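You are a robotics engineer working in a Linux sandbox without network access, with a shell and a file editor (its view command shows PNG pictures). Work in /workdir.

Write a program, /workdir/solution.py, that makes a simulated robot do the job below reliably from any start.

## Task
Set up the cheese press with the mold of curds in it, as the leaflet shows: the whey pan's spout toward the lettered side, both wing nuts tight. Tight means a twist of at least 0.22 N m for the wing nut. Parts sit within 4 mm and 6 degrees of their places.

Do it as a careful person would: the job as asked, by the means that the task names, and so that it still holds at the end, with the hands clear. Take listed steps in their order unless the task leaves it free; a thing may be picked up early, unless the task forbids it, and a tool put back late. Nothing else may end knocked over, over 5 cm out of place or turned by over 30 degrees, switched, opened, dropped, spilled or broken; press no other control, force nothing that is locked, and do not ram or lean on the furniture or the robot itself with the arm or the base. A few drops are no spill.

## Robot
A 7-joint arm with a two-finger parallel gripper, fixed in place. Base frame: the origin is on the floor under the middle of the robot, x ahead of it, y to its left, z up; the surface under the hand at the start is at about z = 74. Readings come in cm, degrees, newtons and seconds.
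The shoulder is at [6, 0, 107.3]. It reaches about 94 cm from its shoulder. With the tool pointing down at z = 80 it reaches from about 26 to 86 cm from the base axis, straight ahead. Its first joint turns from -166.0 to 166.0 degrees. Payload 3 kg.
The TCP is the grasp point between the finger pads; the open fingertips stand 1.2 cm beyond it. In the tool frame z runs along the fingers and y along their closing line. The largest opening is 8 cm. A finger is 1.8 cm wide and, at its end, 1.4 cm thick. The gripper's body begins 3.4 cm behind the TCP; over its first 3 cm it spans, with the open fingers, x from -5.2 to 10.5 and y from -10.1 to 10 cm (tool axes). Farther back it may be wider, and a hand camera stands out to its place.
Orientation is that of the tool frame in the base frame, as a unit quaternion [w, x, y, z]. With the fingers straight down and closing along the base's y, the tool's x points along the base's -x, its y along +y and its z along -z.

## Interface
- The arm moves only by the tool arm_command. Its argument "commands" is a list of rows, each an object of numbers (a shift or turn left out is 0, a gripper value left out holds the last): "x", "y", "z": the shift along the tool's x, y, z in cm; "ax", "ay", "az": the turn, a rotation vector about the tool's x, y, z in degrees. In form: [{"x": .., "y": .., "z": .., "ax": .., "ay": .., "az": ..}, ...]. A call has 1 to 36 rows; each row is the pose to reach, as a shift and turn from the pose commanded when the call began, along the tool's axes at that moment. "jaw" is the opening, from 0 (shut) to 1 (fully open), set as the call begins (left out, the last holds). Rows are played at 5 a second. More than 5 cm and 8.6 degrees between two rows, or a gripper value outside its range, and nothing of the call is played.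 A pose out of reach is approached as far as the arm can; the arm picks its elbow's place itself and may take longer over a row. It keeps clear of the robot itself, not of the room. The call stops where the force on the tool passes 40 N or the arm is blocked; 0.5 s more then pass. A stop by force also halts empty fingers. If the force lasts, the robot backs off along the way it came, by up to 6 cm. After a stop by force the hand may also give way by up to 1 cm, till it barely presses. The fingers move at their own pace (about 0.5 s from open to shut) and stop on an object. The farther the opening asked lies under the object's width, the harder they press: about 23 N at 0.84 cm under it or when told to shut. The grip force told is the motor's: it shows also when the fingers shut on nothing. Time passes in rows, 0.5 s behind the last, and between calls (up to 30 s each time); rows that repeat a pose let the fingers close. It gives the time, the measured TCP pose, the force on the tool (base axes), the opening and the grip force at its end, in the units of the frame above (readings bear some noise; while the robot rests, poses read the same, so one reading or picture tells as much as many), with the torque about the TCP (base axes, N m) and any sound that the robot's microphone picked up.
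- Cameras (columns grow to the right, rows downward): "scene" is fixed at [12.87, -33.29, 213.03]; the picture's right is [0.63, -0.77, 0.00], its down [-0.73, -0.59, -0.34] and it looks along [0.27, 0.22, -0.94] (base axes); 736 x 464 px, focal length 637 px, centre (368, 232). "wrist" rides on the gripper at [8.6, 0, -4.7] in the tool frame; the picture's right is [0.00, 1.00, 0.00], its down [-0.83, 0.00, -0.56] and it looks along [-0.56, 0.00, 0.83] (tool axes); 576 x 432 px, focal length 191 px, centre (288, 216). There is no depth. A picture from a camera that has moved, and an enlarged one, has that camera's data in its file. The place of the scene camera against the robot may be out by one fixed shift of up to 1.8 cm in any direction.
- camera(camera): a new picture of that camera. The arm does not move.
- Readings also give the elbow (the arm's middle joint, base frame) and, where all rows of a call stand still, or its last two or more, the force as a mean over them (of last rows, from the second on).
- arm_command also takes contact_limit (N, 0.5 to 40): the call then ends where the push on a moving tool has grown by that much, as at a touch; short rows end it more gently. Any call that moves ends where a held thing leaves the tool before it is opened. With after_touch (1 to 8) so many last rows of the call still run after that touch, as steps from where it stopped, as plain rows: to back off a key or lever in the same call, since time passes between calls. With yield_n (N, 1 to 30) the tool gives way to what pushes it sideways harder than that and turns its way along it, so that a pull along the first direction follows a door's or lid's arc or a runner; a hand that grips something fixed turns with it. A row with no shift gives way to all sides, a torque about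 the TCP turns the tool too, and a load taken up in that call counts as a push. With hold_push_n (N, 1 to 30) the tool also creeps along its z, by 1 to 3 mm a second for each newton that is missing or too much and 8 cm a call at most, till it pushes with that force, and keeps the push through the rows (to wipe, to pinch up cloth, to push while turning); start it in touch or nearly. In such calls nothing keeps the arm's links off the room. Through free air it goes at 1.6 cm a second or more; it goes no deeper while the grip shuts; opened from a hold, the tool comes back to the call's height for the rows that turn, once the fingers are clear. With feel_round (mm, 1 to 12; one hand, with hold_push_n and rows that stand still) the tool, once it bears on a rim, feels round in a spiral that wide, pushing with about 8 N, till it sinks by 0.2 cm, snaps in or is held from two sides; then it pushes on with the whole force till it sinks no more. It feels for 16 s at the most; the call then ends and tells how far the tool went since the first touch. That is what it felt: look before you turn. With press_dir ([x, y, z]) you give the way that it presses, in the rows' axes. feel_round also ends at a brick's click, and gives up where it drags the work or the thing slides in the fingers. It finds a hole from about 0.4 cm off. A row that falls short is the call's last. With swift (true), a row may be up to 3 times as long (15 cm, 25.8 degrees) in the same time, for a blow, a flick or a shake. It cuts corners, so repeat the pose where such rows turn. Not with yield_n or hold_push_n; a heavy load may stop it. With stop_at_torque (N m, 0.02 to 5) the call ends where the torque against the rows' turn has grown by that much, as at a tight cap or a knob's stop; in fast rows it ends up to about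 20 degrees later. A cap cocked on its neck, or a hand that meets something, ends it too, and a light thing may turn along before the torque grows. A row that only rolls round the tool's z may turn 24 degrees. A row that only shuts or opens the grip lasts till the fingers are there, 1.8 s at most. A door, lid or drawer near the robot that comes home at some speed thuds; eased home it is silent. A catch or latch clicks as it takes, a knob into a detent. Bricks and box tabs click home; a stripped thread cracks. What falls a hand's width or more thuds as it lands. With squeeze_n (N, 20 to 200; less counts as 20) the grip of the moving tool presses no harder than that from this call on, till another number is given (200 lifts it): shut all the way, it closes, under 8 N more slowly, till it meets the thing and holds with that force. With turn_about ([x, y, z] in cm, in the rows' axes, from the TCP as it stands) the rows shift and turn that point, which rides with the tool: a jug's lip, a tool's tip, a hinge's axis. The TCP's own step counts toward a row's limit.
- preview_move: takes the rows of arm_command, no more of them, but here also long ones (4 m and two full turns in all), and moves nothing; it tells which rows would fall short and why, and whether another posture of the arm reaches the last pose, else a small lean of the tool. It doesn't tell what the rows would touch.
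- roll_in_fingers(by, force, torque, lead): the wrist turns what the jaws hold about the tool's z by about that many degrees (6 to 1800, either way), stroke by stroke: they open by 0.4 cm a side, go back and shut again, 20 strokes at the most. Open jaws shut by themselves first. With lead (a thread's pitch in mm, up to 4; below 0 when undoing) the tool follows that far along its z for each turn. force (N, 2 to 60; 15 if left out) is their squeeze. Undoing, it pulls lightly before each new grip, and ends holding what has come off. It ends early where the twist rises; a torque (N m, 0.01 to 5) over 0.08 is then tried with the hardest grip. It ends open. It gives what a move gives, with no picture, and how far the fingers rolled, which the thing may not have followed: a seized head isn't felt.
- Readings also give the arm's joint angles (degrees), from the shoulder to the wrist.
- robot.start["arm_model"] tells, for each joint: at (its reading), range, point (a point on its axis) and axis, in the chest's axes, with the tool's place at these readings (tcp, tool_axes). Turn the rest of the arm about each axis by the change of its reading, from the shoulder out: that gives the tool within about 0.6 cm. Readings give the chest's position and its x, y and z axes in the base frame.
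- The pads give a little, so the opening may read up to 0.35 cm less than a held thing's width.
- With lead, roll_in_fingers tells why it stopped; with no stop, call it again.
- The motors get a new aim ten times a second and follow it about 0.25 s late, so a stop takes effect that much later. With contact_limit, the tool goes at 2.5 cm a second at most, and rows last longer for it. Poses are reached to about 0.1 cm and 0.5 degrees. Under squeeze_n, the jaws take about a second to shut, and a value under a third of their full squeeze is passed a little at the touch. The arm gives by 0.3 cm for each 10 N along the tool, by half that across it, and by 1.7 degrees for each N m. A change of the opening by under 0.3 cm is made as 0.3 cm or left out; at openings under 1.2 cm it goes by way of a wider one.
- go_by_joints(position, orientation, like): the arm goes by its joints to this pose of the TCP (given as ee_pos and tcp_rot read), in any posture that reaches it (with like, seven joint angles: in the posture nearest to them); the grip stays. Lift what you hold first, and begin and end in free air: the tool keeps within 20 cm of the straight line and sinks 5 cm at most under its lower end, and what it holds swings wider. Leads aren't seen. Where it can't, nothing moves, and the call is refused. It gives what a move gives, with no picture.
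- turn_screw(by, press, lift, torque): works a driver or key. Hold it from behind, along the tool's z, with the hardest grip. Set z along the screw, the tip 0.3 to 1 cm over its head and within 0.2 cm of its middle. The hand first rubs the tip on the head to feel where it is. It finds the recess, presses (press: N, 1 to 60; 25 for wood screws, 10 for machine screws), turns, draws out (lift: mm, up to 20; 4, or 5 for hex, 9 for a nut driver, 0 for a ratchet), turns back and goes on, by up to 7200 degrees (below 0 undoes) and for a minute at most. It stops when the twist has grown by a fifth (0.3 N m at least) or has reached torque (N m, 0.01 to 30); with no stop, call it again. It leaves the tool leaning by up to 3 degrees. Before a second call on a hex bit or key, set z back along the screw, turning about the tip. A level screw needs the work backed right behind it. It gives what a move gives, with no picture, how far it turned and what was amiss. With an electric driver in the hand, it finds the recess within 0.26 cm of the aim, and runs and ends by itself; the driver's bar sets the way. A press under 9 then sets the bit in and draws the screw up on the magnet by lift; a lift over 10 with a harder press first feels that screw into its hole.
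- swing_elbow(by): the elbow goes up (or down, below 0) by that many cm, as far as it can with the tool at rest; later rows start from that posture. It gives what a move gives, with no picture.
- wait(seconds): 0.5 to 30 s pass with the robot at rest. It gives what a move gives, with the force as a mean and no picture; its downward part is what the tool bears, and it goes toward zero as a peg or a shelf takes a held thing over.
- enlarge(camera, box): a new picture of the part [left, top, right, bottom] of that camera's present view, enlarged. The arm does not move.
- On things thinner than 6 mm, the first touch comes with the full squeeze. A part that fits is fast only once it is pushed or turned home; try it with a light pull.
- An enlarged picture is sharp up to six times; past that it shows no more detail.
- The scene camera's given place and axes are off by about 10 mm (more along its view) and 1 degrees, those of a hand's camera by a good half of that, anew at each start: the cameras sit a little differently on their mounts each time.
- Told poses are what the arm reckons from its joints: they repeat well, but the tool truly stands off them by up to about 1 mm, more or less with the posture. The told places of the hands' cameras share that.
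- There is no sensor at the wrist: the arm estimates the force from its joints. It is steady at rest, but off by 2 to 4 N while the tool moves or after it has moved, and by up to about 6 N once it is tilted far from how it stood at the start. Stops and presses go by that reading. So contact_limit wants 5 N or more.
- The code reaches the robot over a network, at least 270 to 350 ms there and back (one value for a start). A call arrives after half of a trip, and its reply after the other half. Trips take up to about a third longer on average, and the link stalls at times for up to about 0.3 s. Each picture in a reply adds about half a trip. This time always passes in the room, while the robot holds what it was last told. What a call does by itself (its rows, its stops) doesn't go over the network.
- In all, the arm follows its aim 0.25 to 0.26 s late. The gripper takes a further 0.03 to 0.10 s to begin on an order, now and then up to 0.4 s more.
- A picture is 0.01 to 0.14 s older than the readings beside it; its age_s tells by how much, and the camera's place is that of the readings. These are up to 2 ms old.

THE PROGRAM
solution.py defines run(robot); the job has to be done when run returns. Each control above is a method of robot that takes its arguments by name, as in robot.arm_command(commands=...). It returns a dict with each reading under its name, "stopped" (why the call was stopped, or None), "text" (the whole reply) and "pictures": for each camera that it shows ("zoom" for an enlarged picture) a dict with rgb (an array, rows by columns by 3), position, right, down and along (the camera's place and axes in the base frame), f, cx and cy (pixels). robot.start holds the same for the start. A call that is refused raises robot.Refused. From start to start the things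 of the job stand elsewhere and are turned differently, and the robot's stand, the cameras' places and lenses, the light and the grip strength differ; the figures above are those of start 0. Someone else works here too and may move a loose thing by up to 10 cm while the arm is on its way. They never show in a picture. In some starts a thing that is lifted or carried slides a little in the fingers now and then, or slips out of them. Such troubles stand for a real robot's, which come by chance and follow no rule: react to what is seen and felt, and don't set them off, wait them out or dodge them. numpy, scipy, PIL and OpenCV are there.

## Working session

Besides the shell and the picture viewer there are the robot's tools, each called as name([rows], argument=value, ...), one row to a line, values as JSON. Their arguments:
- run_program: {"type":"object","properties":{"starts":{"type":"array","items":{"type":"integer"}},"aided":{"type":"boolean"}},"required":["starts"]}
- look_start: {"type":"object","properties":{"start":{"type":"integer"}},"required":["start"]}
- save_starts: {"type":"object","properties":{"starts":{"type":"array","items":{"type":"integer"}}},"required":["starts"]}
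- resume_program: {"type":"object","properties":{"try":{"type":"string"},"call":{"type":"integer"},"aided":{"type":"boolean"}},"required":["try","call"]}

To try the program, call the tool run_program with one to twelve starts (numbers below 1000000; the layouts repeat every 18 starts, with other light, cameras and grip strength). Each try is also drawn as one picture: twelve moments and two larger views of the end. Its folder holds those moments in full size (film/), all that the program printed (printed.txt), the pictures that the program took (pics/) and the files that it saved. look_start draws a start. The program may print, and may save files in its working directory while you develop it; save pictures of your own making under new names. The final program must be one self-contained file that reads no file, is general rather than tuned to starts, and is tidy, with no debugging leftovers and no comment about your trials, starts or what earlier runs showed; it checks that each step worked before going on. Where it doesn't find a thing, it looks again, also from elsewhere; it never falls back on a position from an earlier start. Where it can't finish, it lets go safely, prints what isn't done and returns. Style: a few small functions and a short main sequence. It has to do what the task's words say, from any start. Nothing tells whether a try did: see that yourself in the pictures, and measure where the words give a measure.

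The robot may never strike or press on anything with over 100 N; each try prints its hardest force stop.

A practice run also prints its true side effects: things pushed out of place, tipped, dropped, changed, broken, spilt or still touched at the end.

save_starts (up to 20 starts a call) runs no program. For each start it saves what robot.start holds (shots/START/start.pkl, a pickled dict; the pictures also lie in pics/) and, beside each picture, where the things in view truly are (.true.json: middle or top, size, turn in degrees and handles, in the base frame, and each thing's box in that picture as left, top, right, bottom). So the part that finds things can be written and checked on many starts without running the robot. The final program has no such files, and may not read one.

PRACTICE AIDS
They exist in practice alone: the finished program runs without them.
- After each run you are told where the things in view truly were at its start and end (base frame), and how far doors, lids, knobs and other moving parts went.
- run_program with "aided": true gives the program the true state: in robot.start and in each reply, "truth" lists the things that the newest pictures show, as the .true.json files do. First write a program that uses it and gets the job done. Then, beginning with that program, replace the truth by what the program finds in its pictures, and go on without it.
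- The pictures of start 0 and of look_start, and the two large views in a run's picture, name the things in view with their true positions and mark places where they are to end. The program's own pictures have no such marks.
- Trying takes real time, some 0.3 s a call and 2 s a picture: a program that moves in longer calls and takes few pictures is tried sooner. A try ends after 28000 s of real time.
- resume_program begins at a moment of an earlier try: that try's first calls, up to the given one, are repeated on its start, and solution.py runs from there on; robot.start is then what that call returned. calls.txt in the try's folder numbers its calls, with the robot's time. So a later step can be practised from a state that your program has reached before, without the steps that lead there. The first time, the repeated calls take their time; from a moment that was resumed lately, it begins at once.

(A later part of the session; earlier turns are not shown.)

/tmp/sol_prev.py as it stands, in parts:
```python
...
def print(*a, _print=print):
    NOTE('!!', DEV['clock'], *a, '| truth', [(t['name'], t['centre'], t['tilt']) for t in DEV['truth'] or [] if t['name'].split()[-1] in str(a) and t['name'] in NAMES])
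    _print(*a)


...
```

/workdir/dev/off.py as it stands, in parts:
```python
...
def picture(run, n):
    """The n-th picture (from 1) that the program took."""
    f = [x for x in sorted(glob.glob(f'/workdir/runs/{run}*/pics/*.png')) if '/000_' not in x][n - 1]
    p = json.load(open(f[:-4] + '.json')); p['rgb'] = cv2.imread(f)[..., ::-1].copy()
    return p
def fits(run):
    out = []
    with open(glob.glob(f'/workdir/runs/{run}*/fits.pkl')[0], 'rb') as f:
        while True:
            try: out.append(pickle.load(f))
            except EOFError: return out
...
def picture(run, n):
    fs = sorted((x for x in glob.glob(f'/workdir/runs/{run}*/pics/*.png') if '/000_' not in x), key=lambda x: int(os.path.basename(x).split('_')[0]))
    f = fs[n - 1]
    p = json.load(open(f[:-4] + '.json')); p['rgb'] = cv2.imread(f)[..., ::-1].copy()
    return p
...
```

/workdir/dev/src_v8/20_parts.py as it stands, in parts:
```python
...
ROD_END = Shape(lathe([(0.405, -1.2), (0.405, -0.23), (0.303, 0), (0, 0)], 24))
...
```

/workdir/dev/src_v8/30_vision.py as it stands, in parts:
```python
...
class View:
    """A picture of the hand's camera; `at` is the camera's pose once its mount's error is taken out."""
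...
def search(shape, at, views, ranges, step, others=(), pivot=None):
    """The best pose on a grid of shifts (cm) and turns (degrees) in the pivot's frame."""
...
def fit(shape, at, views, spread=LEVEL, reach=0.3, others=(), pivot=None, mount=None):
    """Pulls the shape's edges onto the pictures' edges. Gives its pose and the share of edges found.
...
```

```bash
cd /workdir && sed -n 470,545p runs/056_start111/log.txt | cut -c1-230; echo ......; sed -n 633,725p runs/056_start111/log.txt | cut -c1-230
```

```text
> reach wing nut g0 seat cost 0.2 sw 0
   #413 786s arm 2 [ 1.22  0.01 -2.62 -0.   -0.    0.  ]  -> [ 22.43  41.03 103.9 ] F [-0.8 -2.3  2. ] M [ 0.29  0.05 -0.06] w 4.95 0.0 -56  
   #414 793s arm 28 [ 24.67 -15.04  11.59 -23.04 -17.47 104.66]  -> [ 53.27  36.65 103.75] F [ 0.6 -0.9  1.2] M [ 0.1   0.16 -0.1 ] w 4.95 0.1 [ 44  10  -7 110   1  59   0]  
   #415 794s arm 2 [0. 0. 0. 0. 0. 0.] {'jaw': 0.85} -> [ 53.26  36.65 103.75] F [ 0.4 -0.7  1.8] M [-0.07  0.   -0.04] w 6.75 0.0 1  
 fit p170 wing nut q 0.9 at [53.26 36.7  74.  ] tilt 0.0 moved [ 0.01 -0.01  0.    0.    0.   -0.2 ] err [-0.04  0.1   0.  ] 0.3 true tilt 0
   #417 804s arm 36 [-0.08 -0.04 21.81 -0.14  0.06  0.04] {'contact_limit': 12} -> [53.38 36.66 81.95] F [ 0.  -1.5  1.2] M [ 0.28  0.13 -0.19] w 6.75 0.1 [ 44  31  -6 116   6  34  -2]  
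 fit p171 wing nut q 0.86 at [53.37 36.77 74.  ] tilt 0.0 moved [-0.01 -0.04  0.    0.    0.    0.08] err [0.07 0.17 0.  ] 0.4 true tilt 0
   #419 807s arm 7 [-0.19 -0.04  3.48 -0.   -0.33 -0.11] {'contact_limit': 12} -> [53.52 36.7  78.46] F [ 0.2 -1.4  1. ] M [ 0.    0.04 -0.08] w 6.75 0.1 -3  
   #420 809s arm 6 [ 0.   0.   2.5  0.   0.  -0. ] {'contact_limit': 8} -> [53.56 36.79 75.91] F [-0.1  0.5  2.9] M [-0.14  0.04 -0.18] w 6.75 0.0 -4  
   #421 811s arm 2 [0. 0. 0. 0. 0. 0.] {'jaw': 0.0, 'squeeze_n': 20} -> [53.55 36.78 75.92] F [-0.2  0.5  2.8] M [-0.15  0.05 -0.19] w 4.68 19.3 -4  
   #422 812s arm 3 [ 0.  0. -3. -0. -0. -0.]  -> [53.53 36.72 78.88] F [ 0.6 -0.8  1.3] M [ 0.1  -0.02 -0.15] w 4.68 19.2 -4  
 fit p172 wing nut q 0.88 at [53.28 36.86 77.05] tilt 0.2 moved [ 0.02  0.13 -0.05  0.1   0.17 -0.22] err [0.08 0.16 0.05] 0.6 true tilt 0
 fit p172 wing nut q 0.94 at [53.19 36.83 77.09] tilt 0.95 moved [ 0.38  0.14 -0.23 -0.37 -2.61 -0.59] err [-0.01  0.13  0.09] 0.9 true tilt 0
   #424 816s arm 10 [ -0.13   0.07 -25.96   0.     0.     0.  ]  -> [ 53.49  36.68 104.91] F [-0.2 -1.5  0.4] M [ 0.17 -0.01 -0.16] w 4.68 19.2 [ 45  10  -8 109   2  61   0]  
   #425 820s arm 18 [ 25.53  31.4   -0.06   0.08   0.32 -23.83]  -> [ 14.35  46.8  104.89] F [-0.9  0.2  2.4] M [-0.03  0.01 -0.12] w 4.68 19.4 [ 68 -11  11 134   3  56  18]  
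   #426 821s go_ 0   -> [ 14.4   46.98 104.82] F [ 0.1 -1.3 -0.1] M [ 0.08  0.07 -0.06] w 4.68 19.0 [ 78 -10   2 134   0  56  20]  
 fit p173 wing nut q 0.95 at [ 14.04  47.03 103.  ] tilt 0.56 moved [ 0.04  0.05  0.01 -0.18  0.09 -0.02] err [-0.16  0.23 -0.  ] 0.4 true tilt 0
 fit p173 wing nut q 0.96 at [ 14.01  46.99 103.02] tilt 0.67 moved [ 0.23  0.06 -0.16 -0.36  0.19 -0.25] err [-0.19  0.19  0.02] 0.6 true tilt 0
 fit p174 cheese press q 0.86 at [21.88 41.32 74.  ] tilt 0.0 moved [ 0.04  0.05  0.    0.    0.   -0.13] err [-0.27  0.12  0.  ] -0.2 true tilt 0
> start_nut 
   #429 825s arm 8 [-0.15 -0.22  3.87 -0.06 -0.56  0.44] {'contact_limit': 12} -> [ 14.69  47.04 100.96] F [-2.2 -1.   0.4] M [ 0.04 -0.17 -0.05] w 4.68 19.1 [ 77  -8   2 137   0  50  20]  
   #430 826s arm 1 [ 0.    0.    0.    0.    0.   -0.08]  -> [ 14.68  47.04 100.99] F [-2.2 -1.   0.4] M [ 0.06 -0.16 -0.05] w 4.68 19.5 20  
   #432 829s arm 10 [   0.      0.      0.      0.      0.   -180.11]  -> [ 14.65  47.01 100.94] F [-2.  -0.3  2.4] M [-0.21 -0.24 -0.13] w 4.65 19.3 [  88   -8   -9  137   -2   50 -159]  
 fit p176 other q 0.72 at [14.46 47.28 97.06] tilt 0.0 moved [-0.02  0.06 -0.07  0.    0.    0.  ]
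 fit p177 wing nut q 0.75 at [14.72 47.09 99.07] tilt 1.03 moved [ 0.05  0.    0.08 -0.65  0.02  0.28] err [ 0.02 -0.11  0.27] -0.5 true tilt 5
 fit p177 wing nut q 0.96 at [14.77 47.04 99.07] tilt 2.31 moved [ 0.05 -0.   -0.07 -2.62  2.33  1.89] err [ 0.07 -0.16  0.27] -2.2 true tilt 5
   #435 832s arm 4 [ 0.06 -0.31  1.61  2.27 -0.45  0.03] {'contact_limit': 12} -> [14.4  47.19 99.37] F [-0.9 -1.2  0.6] M [ 0.1  -0.17  0.01] w 4.65 18.5 -162  
   #436 834s arm 4 [0.   0.06 1.3  0.   0.   0.  ] {'contact_limit': 7} -> [14.46 47.25 99.06] F [-0.3 -1.8  0.3] M [ 0.03 -0.12  0.1 ] w 4.68 18.4 -162 stopped in row 4: TOUCH; the commanded pose now lies on the  
seat wing nut 0.66
   #437 835s arm 2 [ 0.   -0.06 -1.5  -0.    0.   -0.  ]  -> [ 14.45  47.23 100.58] F [-1.6 -1.5  0.5] M [ 0.12 -0.11 -0.13] w 4.65 18.8 -161  
   #438 836s arm 2 [-0.31 -0.05 -0.51  0.2  -0.29 -2.23] {'contact_limit': 12} -> [ 14.24  46.98 101.13] F [-1.4 -0.7  0.2] M [-0.07 -0.05 -0.17] w 4.65 18.8 -164  
   #439 839s arm 10 [  0.     0.     0.     0.     0.   181.94]  -> [ 14.29  46.96 101.1 ] F [ 1.1 -2.1  0.7] M [ 0.19  0.21 -0.1 ] w 4.65 18.8 [ 71  -8   8 138   5  50  15]  
   #441 842s arm 9 [   0.      0.      0.      0.      0.   -179.65]  -> [ 14.25  46.99 101.05] F [-0.9 -1.3  1. ] M [ 0.08 -0.15 -0.08] w 4.65 18.3 [  84   -8   -5  138    2   50 -161]  
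 fit p179 other q 0.74 at [14.45 47.3  97.05] tilt 0.0 moved [-0.03  0.06 -0.08  0.    0.    0.  ]
 fit p180 wing nut q 0.89 at [14.27 46.98 99.15] tilt 0.85 moved [-0.04  0.01 -0.07 -0.45 -0.43  0.1 ] err [-0.03 -0.22  0.25] -2.8 true tilt 6
 fit p180 wing nut q 0.95 at [14.28 46.96 99.21] tilt 4.31 moved [-0.06  0.02  0.02 -0.7   1.56 -0.44] err [-0.02 -0.24  0.31] -2.1 true tilt 6
   #444 845s arm 4 [ 0.35  0.09  1.7   0.54  0.65 -0.03] {'contact_limit': 12} -> [14.5  47.28 99.39] F [ 0.5 -0.9  0.5] M [ 0.08  0.04 -0.02] w 4.65 19.1 -162  
   #445 846s arm 4 [-0.01  0.07  1.3  -0.    0.    0.  ] {'contact_limit': 7} -> [14.48 47.28 99.04] F [-0.8 -2.8  3.4] M [ 0.09 -0.04  0.  ] w 4.65 18.9 -162 stopped in row 3: TOUCH; the commanded pose now lies on the  
seat wing nut 0.63
   #446 848s arm 2 [ 0.01 -0.08 -1.5  -0.    0.    0.  ]  -> [ 14.47  47.25 100.5 ] F [ 1.3 -0.4  0.7] M [-0.08  0.1  -0.16] w 4.65 18.4 -162  
   #447 849s arm 2 [-0.26 -0.04 -0.55 -0.02 -0.27 -2.86] {'contact_limit': 12} -> [ 14.24  47.02 101.18] F [-0.5  1.2  0.4] M [-0.14 -0.12 -0.21] w 4.65 18.6 -165  
   #448 852s arm 10 [  0.     0.     0.     0.     0.   182.45]  -> [ 14.3   47.07 101.1 ] F [-1.3 -2.3  1.1] M [ 0.33 -0.39 -0.25] w 4.65 18.9 [ 67  -8  12 138   6  50  14]  
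   #450 855s arm 9 [   0.      0.      0.      0.      0.   -179.99]  -> [ 14.26  47.02 101.09] F [-1.2 -1.5 -0.1] M [ 0.26 -0.1   0.05] w 4.65 18.5 [  80   -8   -1  138    4   49 -163]  
 fit p182 other q 0.71 at [14.45 47.33 97.03] tilt 0.0 moved [-0.06  0.08 -0.1   0.    0.    0.  ]
 fit p183 wing nut q 0.85 at [14.26 46.99 99.09] tilt 0.7 moved [-0.01 -0.   -0.   -0.23 -0.43  0.06] err [-0.04 -0.21  0.19] -2.7 true tilt 6
 fit p183 wing nut q 0.94 at [14.27 46.97 99.15] tilt 4.88 moved [ 0.12 -0.   -0.06 -0.45 -1.82 -0.42] err [-0.03 -0.23  0.25] -2.0 true tilt 6
   #453 858s arm 4 [ 0.5   0.08  1.66  0.06  0.7  -0.04] {'contact_limit': 12} -> [14.54 47.54 99.42] F [-1.1 -1.7  2.1] M [ 0.   -0.29  0.06] w 4.65 18.7 -164  
   #454 859s arm 4 [-0.02  0.07  1.3   0.    0.    0.  ] {'contact_limit': 7} -> [14.58 47.5  98.96] F [-0.2 -2.   1.1] M [ 0.07 -0.2  -0.17] w 4.68 18.5 -164 stopped in row 4: TOUCH; the commanded pose now lies on the  
seat wing nut 0.54
   #455 861s arm 2 [ 0.02 -0.08 -1.5   0.    0.    0.  ]  -> [ 14.53  47.47 100.54] F [-0.6 -0.9  1.1] M [-0.02 -0.15 -0.24] w 4.68 18.2 -164  
   #456 862s arm 2 [-0.5  -0.04 -0.67  0.14 -0.14 -2.23] {'contact_limit': 12} -> [ 14.24  47.02 101.15] F [-0.5 -1.5  2. ] M [ 0.23 -0.08 -0.15] w 4.68 18.9 -165  
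   #457 865s arm 10 [  0.     0.     0.     0.     0.   182.49]  -> [ 14.27  47.07 101.13] F [ 0.6 -1.3  0.3] M [ 0.06  0.05 -0.22] w 4.68 18.9 [ 63  -9  16 138   7  49  14]  
   #459 868s arm 10 [   0.      0.      0.      0.      0.   -180.09]  -> [ 14.29  47.08 101.18] F [1.3 0.  2.5] M [ 0.03  0.05 -0.2 ] w 4.68 18.9 [  78   -8    1  138    4   49 -163]  
 fit p185 other q 0.73 at [14.47 47.29 97.03] tilt 0.0 moved [-0.02  0.07 -0.1   0.    0.    0.  ]
 fit p186 wing nut q 0.64 at [14.24 47.02 99.14] tilt 0.52 moved [-0.01 -0.01  0.01 -0.33 -0.24  0.15] err [-0.06 -0.18  0.24] -3.0 true tilt 11
 fit p186 wing nut q 0.91 at [14.19 46.89 99.26] tilt 9.44 moved [ 0.18 -0.01 -0.09 -0.49 -0.86 -0.23] err [-0.11 -0.31  0.36] -2.1 true tilt 11
   #462 871s arm 4 [ 0.17  0.16  1.7   0.28  0.44 -0.02] {'contact_limit': 12} -> [14.46 47.24 99.48] F [-0.9 -0.6  1.7] M [0.02 0.04 0.1 ] w 4.68 19.0 -164  
   #463 872s arm 4 [-0.02  0.08  1.3   0.   -0.   -0.  ] {'contact_limit': 7} -> [14.46 47.27 98.98] F [0.7 1.6 2.2] M [-0.07 -0.06  0.01] w 4.68 18.8 -164 stopped in row 4: TOUCH; the commanded pose now lies on the  
seat wing nut 0.52
   #464 874s arm 2 [ 0.03 -0.09 -1.5  -0.   -0.    0.  ]  -> [ 14.41  47.17 100.5 ] F [-0.8 -1.4  0.8] M [ 0.23 -0.18 -0.04] w 4.68 18.3 -164  
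   #465 875s arm 2 [-0.2  -0.05 -0.68  0.05 -0.3  -2.5 ] {'contact_limit': 12} -> [ 14.29  47.   101.16] F [-0.7 -1.7 -0.2] M [ 0.29 -0.26  0.  ] w 4.68 18.6 -166  
   #466 878s arm 10 [  0.     0.     0.     0.     0.   182.62]  -> [ 14.31  46.97 101.11] F [-1.3 -0.9  0.6] M [-0.06 -0.03  0.  ] w 4.68 18.7 [ 61  -9  18 138   8  49  14]  
   #468 881s arm 9 [   0.    0.    0.    0.    0. -180.]  -> [ 14.28  47.   101.12] F [-0.7 -2.4  1.9] M [ 0.37  0.05 -0.16] w 4.68 19.4 [  76   -9    3  139    5   48 -163]  
 fit p188 other q 0.73 at [14.48 47.31 97.03] tilt 0.0 moved [-0.02  0.09 -0.1   0.    0.    0.  ]
 fit p189 wing nut q 0.6 at [14.27 46.97 99.12] tilt 0.35 moved [-0.   -0.01  0.02 -0.23 -0.2   0.13] err [ 0.07 -0.13  0.32] -3.0 true tilt 15
 fit p189 wing nut q 0.89 at [14.17 46.73 99.29] tilt 13.42 moved [-0.09 -0.    0.06 -0.53  0.7  -0.14] err [-0.03 -0.37  0.49] -1.8 true tilt 15
   #471 884s arm 4 [ 0.36  0.27  1.68  0.08  0.34 -0.02] {'contact_limit': 12} -> [14.6  47.29 99.5 ] F [ 0.3 -0.1  2. ] M [0.1  0.01 0.06] w 4.68 18.8 -164  
   #472 886s arm 4 [-0.03  0.08  1.3   0.    0.    0.  ] {'contact_limit': 7} -> [14.62 47.2  98.68] F [-0.3 -1.2  1.4] M [ 0.09 -0.05 -0.11] w 4.65 18.3 -164 stopped in row 4: TOUCH; the commanded pose now lies on the  
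seat wing nut 0.24
   #473 891s arm 20 [  0.     0.     0.08   0.     0.   220.07] {'stop_at_torque': 0.5} -> [14.79 46.97 98.65] F [ 4.3 -8.6  1.7] M [-0.33 -0.02 -0.07] w 4.62 17.8 [ 60  -6  19 140   7  44  54]  
   #474 893s arm 2 [0. 0. 0. 0. 0. 0.] {'jaw': 0.85} -> [14.78 46.96 98.66] F [-0.6 -0.8  0.1] M [-0.12 -0.1  -0.14] w 6.84 0.0 54  
 fit p190 wing nut q 0.94 at [14.3  47.3  96.58] tilt 0.0 moved [-0.05  0.18  0.15  0.    0.    0.97] err [-0.    0.2   0.08] 0.1 true tilt 0
== checkpoint start_nut9 call 475 clock 892.6 real 896
> run_down 
> turn_nut 
 fit p191 wing nut q 0.94 at [14.28 47.29 96.59] tilt 0.0 moved [-0.    0.02  0.01  0.    0.   -0.04] err [-0.02  0.19  0.09] 0.1 true tilt 0
......
> reach wing nut g0 seat cost 0.3 sw 0
   #542 1035s arm 3 [ 0.    0.   -5.82 -0.    0.   -0.  ]  -> [ 14.43  47.26 103.66] F [ 0.8 -0.1  2. ] M [ 0.06  0.1  -0.18] w 6.78 0.1 55  
   #543 1037s go_ 0   -> [ 14.44  47.24 103.66] F [ 1.  -0.9  1.9] M [ 0.13  0.09 -0.12] w 6.78 0.1 [ 74  -9   6 134   1  55  59]  
   #544 1043s arm 26 [-40.31 -42.12   0.    -0.     0.   -94.83]  -> [ 66.77  21.48 103.67] F [0.3 0.1 0.5] M [-0.11  0.15 -0.09] w 6.78 0.1 [  35   19  -17   99    6   63 -100]  
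   #545 1044s go_ 0   -> [ 66.71  21.51 103.71] F [-1.5 -1.6  0.6] M [ 0.13 -0.07 -0.23] w 6.78 0.0 [ 19  18   0  99   0  62 -95]  
   #546 1046s arm 2 [0. 0. 0. 0. 0. 0.] {'jaw': 0.85} -> [ 66.71  21.5  103.7 ] F [-1.2 -1.7  0.7] M [ 0.12 -0.05 -0.17] w 6.78 0.1 -95  
 fit p202 wing nut q 0.89 at [66.74 21.55 74.  ] tilt 0.0 moved [ 0.01 -0.03  0.   -0.   -0.    0.15] err [-0.06  0.15  0.  ] 0.0 true tilt 0
   #548 1056s arm 36 [ 0.05 -0.1  21.77 -0.15 -0.04 -0.06] {'contact_limit': 12} -> [66.89 21.55 81.96] F [0.2 1.  1.9] M [-0.07  0.02 -0.33] w 6.78 0.1 [ 18  37   1 105  -1  39 -95]  
 fit p203 wing nut q 0.86 at [66.58 21.5  74.  ] tilt 0.0 moved [-0.03 -0.02  0.   -0.   -0.    0.21] err [-0.22  0.1   0.  ] 0.2 true tilt 0
   #550 1059s arm 8 [ 0.03  0.17  3.54  0.31  0.06 -0.37] {'contact_limit': 12} -> [66.71 21.4  78.35] F [-1.6 -0.7  1.3] M [-0.07 -0.05 -0.05] w 6.78 0.0 [ 18  41   1 104  -2  35 -95]  
   #551 1060s arm 5 [ 0.  -0.   2.5 -0.   0.   0. ] {'contact_limit': 8} -> [66.71 21.41 75.91] F [-0.3 -0.7  2.8] M [-0.21 -0.11 -0.05] w 6.78 0.0 -95  
   #552 1062s arm 2 [0. 0. 0. 0. 0. 0.] {'jaw': 0.0, 'squeeze_n': 20} -> [66.7  21.4  75.88] F [-0.8 -0.7  2.5] M [-0.14 -0.07 -0.13] w 4.68 19.6 -95  
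   #553 1064s arm 3 [ 0.  0. -3. -0. -0.  0.]  -> [66.68 21.4  78.89] F [ 0.5 -1.   0.7] M [ 0.17  0.16 -0.07] w 4.68 19.4 -95  
 fit p204 wing nut q 0.44 at [66.53 21.52 77.07] tilt 0.19 moved [-0.04  0.04 -0.07  0.19 -0.01 -0.21] err [-0.17  0.12  0.07] 0.4 true tilt 2
 fit p204 wing nut q 0.95 at [66.41 21.28 77.19] tilt 1.58 moved [ 0.57  0.19 -0.32 -1.57 -3.21 -0.71] err [-0.29 -0.12  0.19] 1.0 true tilt 2
   #555 1067s arm 10 [  0.06  -0.05 -25.84   0.     0.     0.  ]  -> [ 66.66  21.31 104.74] F [-1.2 -2.6  0.9] M [ 0.25 -0.08  0.04] w 4.68 19.3 [ 17  18   3  99  -1  64 -96]  
   #556 1072s arm 18 [-28.65  27.47  -0.12  -0.18  -0.03  78.74]  -> [ 29.62  35.51 104.74] F [-1.   0.2  1.2] M [ 0.04  0.05 -0.08] w 4.68 19.1 [ 38 -20  18 143   7  57  14]  
   #557 1073s go_ 0   -> [ 29.67  35.48 104.69] F [ 1.  -0.3  1.7] M [ 0.07  0.12 -0.05] w 4.68 18.4 [ 55 -19   2 143   1  56  19]  
 fit p205 wing nut q 0.94 at [ 29.25  35.66 103.  ] tilt 1.73 moved [ 0.02 -0.01  0.03 -0.05  0.08  0.04] err [-0.15  0.26  0.1 ] 0.2 true tilt 1
 fit p205 wing nut q 0.94 at [ 29.25  35.66 103.  ] tilt 1.76 moved [ 0.16 -0.01 -0.12 -0.02  0.37  0.18] err [-0.15  0.26  0.1 ] 0.1 true tilt 1
 fit p206 cheese press q 0.5 at [21.64 41.48 74.  ] tilt 0.0 moved [-0.29 -0.02  0.    0.    0.   -0.54] err [-0.11  0.37  0.  ] 1.2 true tilt 0
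 fit p207 cheese press q 0.29 at [20.71 40.36 74.  ] tilt 0.0 moved [ 0.12  0.04  0.    0.    0.   -0.52] err [-1.03 -0.74  0.  ] 0.9 true tilt 0
 fit p208 cheese press q 0.26 at [20.79 40.41 74.  ] tilt 0.0 moved [0.03 0.09 0.   0.   0.   0.08] err [-0.95 -0.69  0.  ] 1.0 true tilt 0
> start_nut 
   #562 1078s arm 8 [ 0.1   0.12  3.88  1.72 -0.24  0.18] {'contact_limit': 12} -> [ 29.46  35.58 100.83] F [-0.5 -0.5  1.3] M [ 0.04 -0.07 -0.03] w 4.68 19.3 [ 54 -16   3 146  -1  50  22]  
   #563 1079s arm 1 [ 0.    0.    0.    0.    0.   -0.05]  -> [ 29.46  35.56 100.84] F [-0.5 -0.4  1.3] M [ 0.03 -0.07 -0.03] w 4.68 18.9 21  
   #565 1082s arm 10 [   0.      0.      0.      0.      0.   -180.31]  -> [ 29.41  35.56 100.87] F [0.2 0.4 0.5] M [-0.09  0.02  0.02] w 4.68 19.1 [  76  -17  -19  146   -9   51 -152]  
 fit p210 other q 0.62 at [29.   35.37 97.14] tilt 0.0 moved [ 0.06 -0.02  0.01  0.    0.   -0.  ]
 fit p211 wing nut q 0.93 at [29.5  35.46 99.19] tilt 3.14 moved [ 0.01  0.03  0.03  0.27  0.01 -0.11] err [ 0.   -0.24  0.19] 0.7 true tilt 4
 fit p211 wing nut q 0.92 at [29.49 35.45 99.18] tilt 2.99 moved [ 0.14  0.03 -0.11  0.42  0.02  0.  ] err [-0.01 -0.25  0.18] 0.6 true tilt 4
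   #568 1085s arm 4 [-0.45 -0.18  1.63  3.09 -0.54  0.01] {'contact_limit': 12} -> [29.   35.42 99.23] F [ 0.5 -1.7  2.1] M [ 0.22 -0.04 -0.08] w 4.68 19.4 -156  
   #569 1087s arm 4 [0.01 0.03 1.3  0.   0.   0.  ] {'contact_limit': 7} -> [29.03 35.43 98.78] F [-0.5 -0.4  1.2] M [ 0.05 -0.04 -0.04] w 4.68 18.9 -156 stopped in row 4: TOUCH; the commanded pose now lies on the  
seat wing nut 0.56
   #570 1088s arm 2 [-0.01 -0.04 -1.5  -0.    0.    0.  ]  -> [ 29.02  35.37 100.35] F [-0.8  0.4 -0.3] M [-0.07 -0.24 -0.11] w 4.68 18.9 -156  
   #571 1089s arm 2 [ 0.23 -0.13 -0.53 -0.04 -0.05 -0.32] {'contact_limit': 12} -> [ 29.1   35.6  100.81] F [ 0.  -1.4  0.9] M [ 0.05 -0.03 -0.16] w 4.68 19.1 -156  
   #572 1092s arm 9 [  0.    0.    0.    0.    0.  179.9]  -> [ 29.09  35.63 100.83] F [-0.9 -0.3  0.9] M [-0.06 -0.1  -0.17] w 4.68 18.9 [ 52 -17   4 147   4  50  16]  
   #574 1095s arm 9 [   0.      0.      0.      0.      0.   -179.52]  -> [ 29.09  35.62 100.8 ] F [-0.5 -0.4  1.3] M [-0.08 -0.16 -0.16] w 4.68 18.9 [  75  -17  -18  147   -5   50 -156]  
 fit p213 other q 0.61 at [29.02 35.36 97.12] tilt 0.0 moved [-0.02 -0.01 -0.01  0.    0.   -0.  ]
 fit p214 wing nut q 0.95 at [29.12 35.55 99.14] tilt 0.96 moved [-0.03  0.01 -0.03 -0.64 -0.38  0.27] err [-0.08 -0.15  0.14] 0.2 true tilt 4
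 fit p214 wing nut q 0.95 at [29.09 35.51 99.15] tilt 2.97 moved [-0.    0.02 -0.05 -0.77  2.96  0.74] err [-0.11 -0.19  0.15] -0.2 true tilt 4
   #577 1098s arm 4 [-0.19  0.15  1.62  0.77  0.57 -0.02] {'contact_limit': 12} -> [29.03 35.38 99.24] F [ 0.2 -0.7  1.1] M [ 0.12  0.01 -0.03] w 4.68 19.0 -157  
   #578 1100s arm 4 [-0.    0.05  1.3  -0.    0.    0.  ] {'contact_limit': 7} -> [29.04 35.37 98.75] F [-2.2 -0.6  3.4] M [-0.01 -0.36 -0.18] w 4.68 18.8 -157 stopped in row 3: TOUCH; the commanded pose now lies on the  
seat wing nut 0.57
   #579 1101s arm 2 [ 0.   -0.06 -1.5  -0.    0.    0.  ]  -> [ 28.99  35.36 100.31] F [-1.2 -0.8  0.6] M [ 0.13 -0.3  -0.25] w 4.68 19.3 -156  
   #580 1102s arm 2 [ 0.27 -0.23 -0.53  0.   -0.01 -0.93] {'contact_limit': 12} -> [ 29.07  35.69 100.8 ] F [-2.5 -0.4 -0.2] M [-0.01 -0.38 -0.18] w 4.68 19.0 -157  
   #581 1105s arm 10 [  0.     0.     0.     0.     0.   180.16]  -> [ 29.11  35.73 100.72] F [-0.1 -2.   0.2] M [ 0.16  0.2  -0.18] w 4.68 18.3 [ 51 -17   6 147   5  49  15]  
   #583 1108s arm 9 [   0.      0.      0.      0.      0.   -179.29]  -> [ 29.11  35.77 100.75] F [ 0.7 -2.5  1.7] M [ 0.19  0.04 -0.04] w 4.68 18.9 [  74  -17  -17  147   -4   49 -156]  
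 fit p216 other q 0.63 at [29.02 35.38 97.12] tilt 0.0 moved [-0.03  0.   -0.01  0.    0.   -0.  ]
 fit p217 wing nut q 0.96 at [29.08 35.67 99.13] tilt 0.62 moved [-0.01 -0.    0.   -0.26 -0.38  0.13] err [-0.12 -0.23  0.13] 0.2 true tilt 4
 fit p217 wing nut q 0.98 at [29.05 35.65 99.15] tilt 2.93 moved [ 0.03 -0.   -0.01 -0.28 -0.03  0.45] err [-0.15 -0.25  0.15] -0.1 true tilt 4
   #586 1111s arm 4 [-0.09  0.27  1.6   0.44  0.43 -0.02] {'contact_limit': 12} -> [29.14 35.5  99.18] F [0.  0.3 1.8] M [ 0.12 -0.01  0.05] w 4.68 18.7 -157  
   #587 1112s arm 4 [-0.01  0.05  1.3   0.    0.    0.  ] {'contact_limit': 7} -> [29.16 35.54 98.71] F [0.  0.1 1.6] M [-0.21 -0.02 -0.1 ] w 4.68 18.6 -158 stopped in row 4: TOUCH; the commanded pose now lies on the  
seat wing nut 0.56
   #588 1114s arm 2 [ 0.01 -0.06 -1.5   0.    0.    0.  ]  -> [ 29.18  35.48 100.26] F [-2.3 -1.1  0.6] M [ 0.04 -0.27 -0.26] w 4.68 18.3 -157  
   #589 1115s arm 2 [ 0.11 -0.17 -0.54  0.02  0.02 -0.94] {'contact_limit': 12} -> [ 29.14  35.7  100.82] F [-0.7 -1.2 -0.7] M [ 0.14 -0.12 -0.17] w 4.68 18.7 -158  
   #590 1118s arm 10 [  0.     0.     0.     0.     0.   180.42]  -> [ 29.17  35.7  100.83] F [ 0.2 -1.1  0.5] M [0.08 0.03 0.03] w 4.68 18.2 [ 49 -17   8 148   6  48  14]  
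   #592 1121s arm 9 [   0.      0.      0.      0.      0.   -179.45]  -> [ 29.12  35.68 100.8 ] F [-1.4 -1.5  0.7] M [ 0.17 -0.27 -0.02] w 4.62 17.1 [  73  -18  -16  148   -3   48 -157]  
 fit p219 other q 0.63 at [28.89 35.3  97.21] tilt 0.0 moved [ 0.02 -0.04  0.08  0.    0.   -0.  ]
 fit p220 wing nut q 0.5 at [29.12 35.64 99.1 ] tilt 0.08 moved [ 0.   -0.02  0.02 -0.4  -0.02  0.21] err [-0.08 -0.16  0.5 ] -1.5 true tilt 11
 fit p220 wing nut q 0.87 at [29.   35.39 99.08] tilt 8.87 moved [-0.03 -0.03 -0.07 -5.    6.43  1.24] err [-0.2  -0.41  0.48] -2.5 true tilt 11
   #595 1124s arm 4 [-0.54  0.21  1.43  4.38  7.69 -0.64] {'contact_limit': 12} -> [28.86 35.23 99.36] F [ 0.4 -1.3 -0.9] M [ 0.08  0.18 -0.14] w 4.62 17.8 -159  
   #596 1125s arm 4 [-0.18  0.16  1.28  0.    0.    0.  ] {'contact_limit': 7} -> [28.86 35.23 98.66] F [ 1.2 -1.9  1. ] M [ 0.1  -0.09 -0.15] w 4.62 16.8 -159 stopped in row 4: TOUCH; the commanded pose now lies on the  
seat wing nut 0.31
   #597 1127s arm 2 [ 0.22 -0.18 -1.47 -0.   -0.   -0.  ]  -> [ 28.79  35.25 100.19] F [ 0.9 -1.4 -0.1] M [ 0.04  0.02 -0.13] w 4.62 17.4 -159  
   #598 1128s arm 2 [ 0.62 -0.28 -0.59  0.35 -0.57 -2.32] {'contact_limit': 12} -> [ 29.12  35.73 100.9 ] F [-1.2  0.1  2.3] M [-0.25 -0.05 -0.29] w 4.62 17.2 -161  
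   #599 1131s arm 10 [  0.     0.     0.     0.     0.   182.63]  -> [ 29.14  35.71 100.86] F [ 0.6 -2.  -0.3] M [ 0.25 -0.09 -0.21] w 4.53 14.9 [ 42 -21  15 153  16  39   8]  
   #601 1134s arm 10 [   0.      0.      0.      0.      0.   -180.02]  -> [ 29.13  35.75 100.89] F [ 0.4 -1.1 -0.2] M [ 0.31 -0.03 -0.22] w 4.53 15.5 [  72  -21  -17  153   -3   38 -159]  
 fit p222 other q 0.64 at [29.07 35.36 97.13] tilt 0.0 moved [ 0.02  0.02 -0.    0.    0.   -0.  ]
 fit p223 wing nut q 0.3 at [29.08 35.66 99.14] tilt 0.59 moved [ 0.01  0.01  0.05  0.01  0.02 -0.03] err [-0.12 -0.14  0.54] -1.9 true tilt 10
 fit p223 wing nut q 0.58 at [29.21 35.66 98.99] tilt 5.62 moved [-0.09  0.03  0.06 -2.54  3.44  2.67] err [ 0.01 -0.14  0.39] -5.7 true tilt 10
   #604 1137s arm 4 [-0.29  0.55  1.36  2.02 -5.15  1.01] {'contact_limit': 12} -> [29.22 35.38 99.46] F [-0.5 -0.7 -0.6] M [ 0.04 -0.04 -0.1 ] w 4.53 15.5 -164  
   #605 1139s arm 4 [-0.05  0.21  1.28  0.    0.   -0.  ] {'contact_limit': 7} -> [29.18 35.37 98.69] F [ 0.2 -0.6  2. ] M [ 0.01 -0.06 -0.2 ] w 4.56 15.6 -164 stopped in row 4: TOUCH; the commanded pose now lies on the  
seat wing nut 0.23
   #606 1144s arm 20 [  0.     0.     0.08   0.     0.   219.65] {'stop_at_torque': 0.5} -> [29.29 35.22 98.55] F [ 2.1 -6.9  0.1] M [ 0.28  0.27 -0.23] w 4.56 16.1 [ 41 -17  14 152  19  42  44]  
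   #607 1146s arm 2 [0. 0. 0. 0. 0. 0.] {'jaw': 0.85} -> [29.28 35.22 98.53] F [ 1.3 -0.7  1. ] M [ 0.23  0.15 -0.23] w 6.75 0.1 44  
 fit p224 wing nut q 0.34 at [29.09 35.56 96.61] tilt 0.0 moved [-0.01  0.01  0.08  0.    0.    0.3 ] err [-0.01  0.06  1.21] -23.4 true tilt 26
!! 1145.7 Again: a wing nut is not on its rod. | truth [('wing nut', [29.1, 35.5, 97.7], 26), ('wing nut', [14.2, 47.3, 97.1], 0)]
> recover 
   #609 1148s arm 2 [0. 0. 0. 0. 0. 0.] {'jaw': 0.85} -> [29.28 35.22 98.53] F [ 1.3 -0.7  1.1] M [ 0.22  0.14 -0.24] w 6.75 0.0 44  
   #610 1149s arm 3 [ 0.45  0.86 -5.8  -0.   -0.    0.  ]  -> [ 29.18  35.36 104.52] F [-0.2 -0.6  0. ] M [-0.09 -0.11 -0.19] w 6.75 0.0 46  
> reach wing nut g0 seat cost 0.3 sw 0
   #611 1151s arm 5 [ 0.04 -0.01  0.76  8.15 -4.92  6.64]  -> [ 29.13  35.5  103.71] F [-2.2 -1.8  0.9] M [ 0.12 -0.08 -0.27] w 6.75 0.0 60  
   #612 1153s go_ 0   -> [ 29.19  35.31 103.72] F [1.1 0.2 1.2] M [ 0.08  0.18 -0.29] w 6.75 0.1 [ 57 -19   0 145   0  55  67]  
   #613 1154s arm 2 [0. 0. 0. 0. 0. 0.] {'jaw': 0.85} -> [ 29.2   35.31 103.72] F [1.1 0.3 1.2] M [ 0.07  0.2  -0.29] w 6.75 0.0 67  
 fit p225 wing nut q 0.36 at [29.14 35.57 96.53] tilt 0.0 moved [ 0.   -0.03  0.   -0.   -0.    0.  ] err [0.04 0.07 1.13] -17.2 true tilt 26
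!! 1153.8 Again: the wing nut is not where it was. | truth [('wing nut', [29.1, 35.5, 97.7], 26), ('wing nut', [14.2, 47.3, 97.1], 0)]
> recover 
   #615 1156s arm 2 [0. 0. 0. 0. 0. 0.] {'jaw': 0.85} -> [ 29.2   35.31 103.72] F [1.1 0.3 1.1] M [ 0.07  0.18 -0.3 ] w 6.75 0.0 67  
> seek wing nut
   #616 1159s arm 15 [  1.62  -3.9   -8.21  -0.18   0.18 -67.08]  -> [ 26.96  31.76 111.91] F [ 0.4 -0.2  1.2] M [ 0.03 -0.13 -0.11] w 6.75 0.1 [ 68 -32 -10 142  -6  70   5]  
 SURVEY 8
 FIND wing nut  NONE TRUE [([29.1, 35.5, 97.7], 26), ([14.2, 47.3, 97.1], 0)] 0
   #624 1168s arm 13 [ 10.89  26.68 -10.01   0.05  -0.14 -44.4 ]  -> [ -1.34  37.15 122.03] F [ 0.2 -0.2  0.2] M [ 0.03  0.26 -0.15] w 6.75 0.0 [ 90 -33   8 128   4  84  -5]  
```

```bash
cd /workdir && cat dev/off.py; sed -n 150,200p dev/hook.py; cat dev/main0.py dev/main8.py dev/main18.py; for r in runs/05[146]_start*; do echo -n "$(basename $r) "; grep "^seat wing nut" $r/log.txt | awk '{printf "%s ", $4}'; echo -n " | "; grep -A0 " other q" $r/log.txt | tail -n +5 | awk '{printf "%s ", $5}'; echo; done
```

```text
"""Offline access to the sources."""
import glob, pickle, json, os, sys
exec(''.join(open(f).read() for f in sorted(glob.glob('/workdir/dev/src/*.py'))))
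def NOTE(*a): pass
np.set_printoptions(precision=2, suppress=True, linewidth=200)
NAMES = {'cheese press': PRESS, 'whey pan': PAN, 'cheese mold': MOLD, 'follower disc': FOLLOWER, 'pusher block': PUSHER,
         'pressure bar': PRESSURE_BAR, 'press spring': SPRING, 'top bar': TOP_BAR, 'wing nut': NUT}
KINDS = {k.name: k for k in NAMES.values()}
def true_pose(t):
    at = pose(*t['centre'][:2], t['foot_top_z'][0], rz=t['yaw'])
    return at @ pose(0, {'cheese press': -0.25, 'whey pan': 1.65}.get(t['name'], 0))
def load_job(path):
    s = pickle.load(open(path, 'rb'))
    job = Job.__new__(Job)
    job.chain = Chain(s['start']); job.scenery = s['scenery']; job.held = None; job.hold = s['hold']
    job.things = [Thing(KINDS[n], at, seated) for n, at, seated in s['things']]
    job.press = next(t for t in job.things if t.kind is PRESS)
    return job, s
def picture(run, n):
    """The n-th picture (from 1) that the program took."""
    f = [x for x in sorted(glob.glob(f'/workdir/runs/{run}*/pics/*.png')) if '/000_' not in x][n - 1]
    p = json.load(open(f[:-4] + '.json')); p['rgb'] = cv2.imread(f)[..., ::-1].copy()
    return p
def fits(run):
    out = []
    with open(glob.glob(f'/workdir/runs/{run}*/fits.pkl')[0], 'rb') as f:
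        while True:
            try: out.append(pickle.load(f))
            except EOFError: return out
def overlay(view, items, colour=(0, 255, 0)):
    im = np.ascontiguousarray(view.rgb[..., ::-1]).copy()
    for shape, at, others in items:
        pts, _ = view.edges(shape, at, others, 250)
        for u, v in view.pixels(apply(at, pts)):
            cv2.circle(im, (int(u * 16), int(v * 16)), 12, colour, -1, cv2.LINE_AA, 4)
    return im
def survey(path):
    data, truth = pickle.load(open(path, 'rb'))
    uniq = []
    for t in truth:
        if not any(u['name'] == t['name'] and np.linalg.norm(np.subtract(u['centre'], t['centre'])) < 1 for u in uniq): uniq.append(t)
    return [View(p, np.eye(4), 8.0) for p in data], uniq
KINDS['leaflet'] = LEAFLET
KINDS.update({k.name + str(n): k for n, k in enumerate(FALLEN)})
def saved(path):
    """A survey saved by the hook: views, known things, truth."""
    s = pickle.load(open(path, 'rb')); views = []
    for v in s['views']:
        p = dict(rgb=cv2.imdecode(v['jpg'], 1), f=v['f'], cx=v['centre'][0] + .5, cy=v['centre'][1] + .5, position=v['told'][:3, 3],
                 right=v['told'][:3, 0], down=v['told'][:3, 1], along=v['told'][:3, 2])
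        views.append(View(p, inv(v['told']) @ v['at'], s['width']))
    return views, [Thing(KINDS[n], at) for n, at in s['known']], s['truth']
def load_job(path):
    s = pickle.load(open(path, 'rb'))
    job = Job.__new__(Job)
    job.chain = Chain(s['start']); job.scenery = s['scenery'].astype(float); job.held = None; job.hold = s['hold']
    job.top = np.unpackbits(s['top'])[:AWAY.size].reshape(AWAY.shape) > 0
    job.things = [Thing(KINDS[n], at, seated) for n, at, seated in s['things']]
    job.press = next(t for t in job.things if t.kind is PRESS); job.tried = collections.Counter(); job.last_seen = {}; job.refuted = []
    return job, s
def plot_job(job, path, extra=()):
    im = np.dstack([job.top * 80] * 3).astype(np.uint8); im = cv2.resize(im, None, fx=2, fy=2)
    for pts, c in [(job.scenery, (0, 0, 255))] + [(apply(t.at, t.kind.shape.cloud), (0, 255, 0)) for t in job.things] + [(p, (255, 255, 0)) for p in extra]:
        ij = ((pts[:, :2] - CHART[0, 0]) / CELL * 2).astype(int); ij = ij[(ij >= 0).all(1) & (ij < im.shape[1::-1]).all(1)]; im[ij[:, 1], ij[:, 0]] = c
    cv2.imwrite(path, im[::-1])
def picture(run, n):
    fs = sorted((x for x in glob.glob(f'/workdir/runs/{run}*/pics/*.png') if '/000_' not in x), key=lambda x: int(os.path.basename(x).split('_')[0]))
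    f = fs[n - 1]
    p = json.load(open(f[:-4] + '.json')); p['rgb'] = cv2.imread(f)[..., ::-1].copy()
    return p
def crops(items, path='/workdir/dev/a.png', half=3.5, size=280, cols=2):
    ims = []
    for run, n, shape in items:
        f = [f for f in fits(run) if f['n'] == n][0]
        v = View(picture(run, n), f['mount'], f['width'])
        mid = apply(f['at'], shape.points.mean(0)); c = v.pixels(mid); s = int(v.scale(mid) * half)
        cut = lambda im: cv2.resize(cv2.getRectSubPix(np.ascontiguousarray(im), (2 * s, 2 * s), (float(c[0]), float(c[1]))), (size, size), interpolation=cv2.INTER_CUBIC)
        ims.append(np.hstack([cut(v.rgb[..., ::-1]), cut(overlay(v, [(shape, f['at'], ())]))]))
    while len(ims) % cols: ims.append(0 * ims[0])
    cv2.imwrite(path, np.vstack([np.hstack(ims[i:i + cols]) for i in range(0, len(ims), cols)]))
def run(robot):
    DEV['t0'] = time.time()
    robot = Spy(robot)
    try:
        main(robot)
    except Exception:
        NOTE('!! CRASH', traceback.format_exc())
        print('CRASH', traceback.format_exc()[-120:])
    pickle.dump(DEV['truth'], open('truth_end.pkl', 'wb'))


def carry_on(job, steps=STEPS, tighten=True):
    try:
        for step in steps:
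            job.insist(job.install, f'the {step[0].name} is not in its place', step)
        if tighten:
            job.insist(job.tighten, 'the wing nuts are not tight')
        print('DONE')
    except Trouble as trouble:
        print(f'Not done: {trouble}.')
    job.withdraw()
main = _run
def main(robot):
    job = restore(robot, BLOB)
    carry_on(job)
def main(robot):
    job = restore(robot, BLOB)
    job.forget(job.loose(NUT)[0])
    carry_on(job, STEPS[9:])
051_start102 -0.03 0.04  |  0.99  0.99 
051_start103 0.05 -0.03  |  1.0 0.0 0.0 0.0  1.0  0.98 
051_start104 -0.04 -0.06  |  0.97 0.01 0.01 0.02  0.97  0.98 
051_start105 -0.0 -0.0  |  0.68  0.61 
051_start106 -0.06 -0.04  |  1.0  0.9 
051_start107 -0.05 0.0  |  1.0  0.99 
051_start108 -0.1 0.0  |  0.99  0.97 
051_start109 0.0 0.02  |  1.0  0.99 
051_start110 -0.06 0.01  |  0.99  0.99 
051_start111  | 
051_start112 -0.03 -0.02  |  0.98  0.98 
051_start113 -0.02 -0.01  |  0.99  1.0 
054_start111  |  0.74 0.06 0.0 0.0  0.0 0.96 0.0 0.0  0.64 0.0 0.0 0.0 
054_start114 0.02 -0.02  |  0.87  0.98 
054_start115 -0.04 -0.04  |  0.99  0.95 
054_start116 0.01 -0.04  |  0.84 0.0 0.0 0.0  0.98  1.0 
054_start117 -0.01 -0.05  |  0.94  0.97 
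054_start118  |  0.7 0.03 0.01 0.0 
054_start119 -0.03 0.02  |  0.92  0.98 
054_start120 0.03 0.05  |  0.99  0.99 
054_start121 -0.12 -0.08  |  0.73 0.05 0.0 0.0  0.73 0.01 0.0 0.0  0.99  0.96 
054_start122 0.02 0.06  |  0.71 0.07 0.01 0.14  0.97  0.99 
054_start123 -0.01 -0.07  |  0.99  0.93 
054_start124 0.01  |  0.91 0.02 0.01 0.04  0.99 
056_start111 0.66 0.63 0.54 0.52 0.24 0.56 0.57 0.56 0.31 0.23  |  0.72  0.74  0.71  0.73  0.73  0.62  0.61  0.63  0.63  0.64 
056_start118 -0.03 -0.04  |  1.0  0.89 
056_start122 0.04 0.05  |  0.97  0.99 
056_start125 -0.01 0.02  |  0.75  0.71 
056_start126 0.1 -0.04  |  0.99  0.98 
056_start127 -0.02 -0.05  |  0.96  0.67 
056_start128 0.0 0.06  |  0.98  0.99 
056_start129 0.01 -0.01  |  0.99  0.99 
056_start130 0.01 0.04  |  0.98  0.96 
056_start131 0.04 -0.01  |  0.98  0.98 
056_start132 -0.03 -0.05  |  0.99  0.95 
056_start133 0.0 0.04  |  0.97  0.93 
```

```bash
cd /workdir/dev && cat > t40.py <<'EOF'
from off import *
for run in ['056_start111', '051_start105', '056_start125', '056_start127', '056_start130', '056_start118']:
    fs = fits(run)
    for i, f in enumerate(fs):
        if f['name'] == 'other' and len(f['spread']) == 6 and f['spread'][2] == 0.2:
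            vs = [View(picture(run, n), f['mount'], f['width']) for n in (f['n'] - 1, f['n'])]
            out = []
            for v in vs:
                s = search(ROD_END, f['at'], [v], [0.4, 0.4, 0, 0, 0, 0], 0.05)
                a, q = fit(ROD_END, s, [v], [0.3, 0.3, 0, 0, 0, 0], 0.15)
                out.append((a[:2, 3] - f['at'][:2, 3], round(q, 2)))
            nxt = [g for g in fs[i:] if g['name'] == 'wing nut' and g['width'] > 6][:1]
            print(run, f['n'], f['at'][:3, 3], round(f['q'], 2), 'v1', *out[0], 'v2', *out[1], 'tool x', vs[1].tool[:2, 0], 'nut after', nxt[0]['at'][:3, 3] - f['at'][:3, 3])
EOF
python3 t40.py
```

```text
056_start111 176 [14.46 47.28 97.06] 0.72 v1 [-0.  0.] 0.99 v2 [-0.03 -0.56] 1.0 tool x [0.51 0.86] nut after [-0.16  0.02 -0.48]
056_start111 179 [14.45 47.3  97.05] 0.74 v1 [ 0. -0.] 0.99 v2 [-0.04 -0.57] 1.0 tool x [0.51 0.86] nut after [-0.16  0.   -0.47]
056_start111 182 [14.45 47.33 97.03] 0.71 v1 [-0.  0.] 1.0 v2 [ 0.   -0.58] 1.0 tool x [0.5  0.87] nut after [-0.15 -0.03 -0.45]
056_start111 185 [14.47 47.29 97.03] 0.73 v1 [-0. -0.] 0.98 v2 [-0.04 -0.56] 1.0 tool x [0.5  0.86] nut after [-0.17  0.01 -0.45]
056_start111 188 [14.48 47.31 97.03] 0.73 v1 [-0.  0.] 0.99 v2 [-0.02 -0.58] 1.0 tool x [0.5  0.87] nut after [-0.19 -0.01 -0.45]
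056_start111 210 [29.   35.37 97.14] 0.62 v1 [ 0. -0.] 1.0 v2 [-0.11 -0.39] 0.99 tool x [0.81 0.59] nut after [ 0.09  0.19 -0.53]
056_start111 213 [29.02 35.36 97.12] 0.61 v1 [ 0. -0.] 1.0 v2 [-0.09 -0.38] 1.0 tool x [0.8 0.6] nut after [ 0.07  0.19 -0.51]
056_start111 216 [29.02 35.38 97.12] 0.63 v1 [ 0. -0.] 1.0 v2 [-0.1  -0.41] 1.0 tool x [0.8 0.6] nut after [ 0.07  0.18 -0.51]
056_start111 219 [28.89 35.3  97.21] 0.63 v1 [ 0. -0.] 1.0 v2 [ 0.1 -0.3] 0.99 tool x [0.81 0.59] nut after [ 0.2   0.26 -0.6 ]
056_start111 222 [29.07 35.36 97.13] 0.64 v1 [-0.  0.] 1.0 v2 [-0.09 -0.37] 1.0 tool x [0.8  0.59] nut after [ 0.02  0.2  -0.52]
051_start105 137 [33.64 41.63 97.11] 0.68 v1 [-0.04  0.05] 0.99 v2 [ 0.01 -0.01] 0.99 tool x [0.81 0.59] nut after [-0.04  0.09 -0.67]
051_start105 155 [46.52 27.77 97.12] 0.61 v1 [-0.    0.01] 0.99 v2 [ 0.02 -0.07] 0.86 tool x [0.97 0.24] nut after [ 0.02  0.05 -0.67]
056_start125 117 [45.32 -5.52 97.08] 0.75 v1 [-0.02 -0.05] 1.0 v2 [0.01 0.01] 1.0 tool x [ 0.88 -0.47] nut after [-0.14  0.   -0.66]
056_start125 135 [44.8  13.46 97.06] 0.71 v1 [ 0.   -0.06] 0.99 v2 [-0.    0.01] 1.0 tool x [ 1.   -0.02] nut after [-0.04 -0.03 -0.65]
056_start127 198 [40.71 31.51 97.13] 0.96 v1 [-0.02  0.03] 0.94 v2 [ 0.01 -0.02] 1.0 tool x [0.93 0.38] nut after [-0.    0.03 -0.69]
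056_start127 216 [33.11 48.92 97.14] 0.67 v1 [-0.01  0.01] 1.0 v2 [ 0.04 -0.05] 0.98 tool x [0.76 0.65] nut after [-0.01  0.05 -0.7 ]
056_start130 154 [29.99 39.47 97.12] 0.98 v1 [ 0. -0.] 0.99 v2 [-0.  0.] 0.98 tool x [0.78 0.62] nut after [-0.06 -0.01 -0.67]
056_start130 175 [43.56 26.19 97.09] 0.96 v1 [ 0. -0.] 0.98 v2 [-0.  0.] 0.93 tool x [0.97 0.25] nut after [-0.05  0.02 -0.66]
056_start118 117 [61.76 11.05 97.14] 1.0 v1 [-0. -0.] 0.99 v2 [0. 0.] 1.0 tool x [ 0.99 -0.15] nut after [ 0.    0.02 -0.7 ]
056_start118 136 [56.55 -7.22 97.14] 0.89 v1 [0. 0.] 0.99 v2 [-0. -0.] 0.79 tool x [ 0.88 -0.47] nut after [ 0.01  0.03 -0.69]
```

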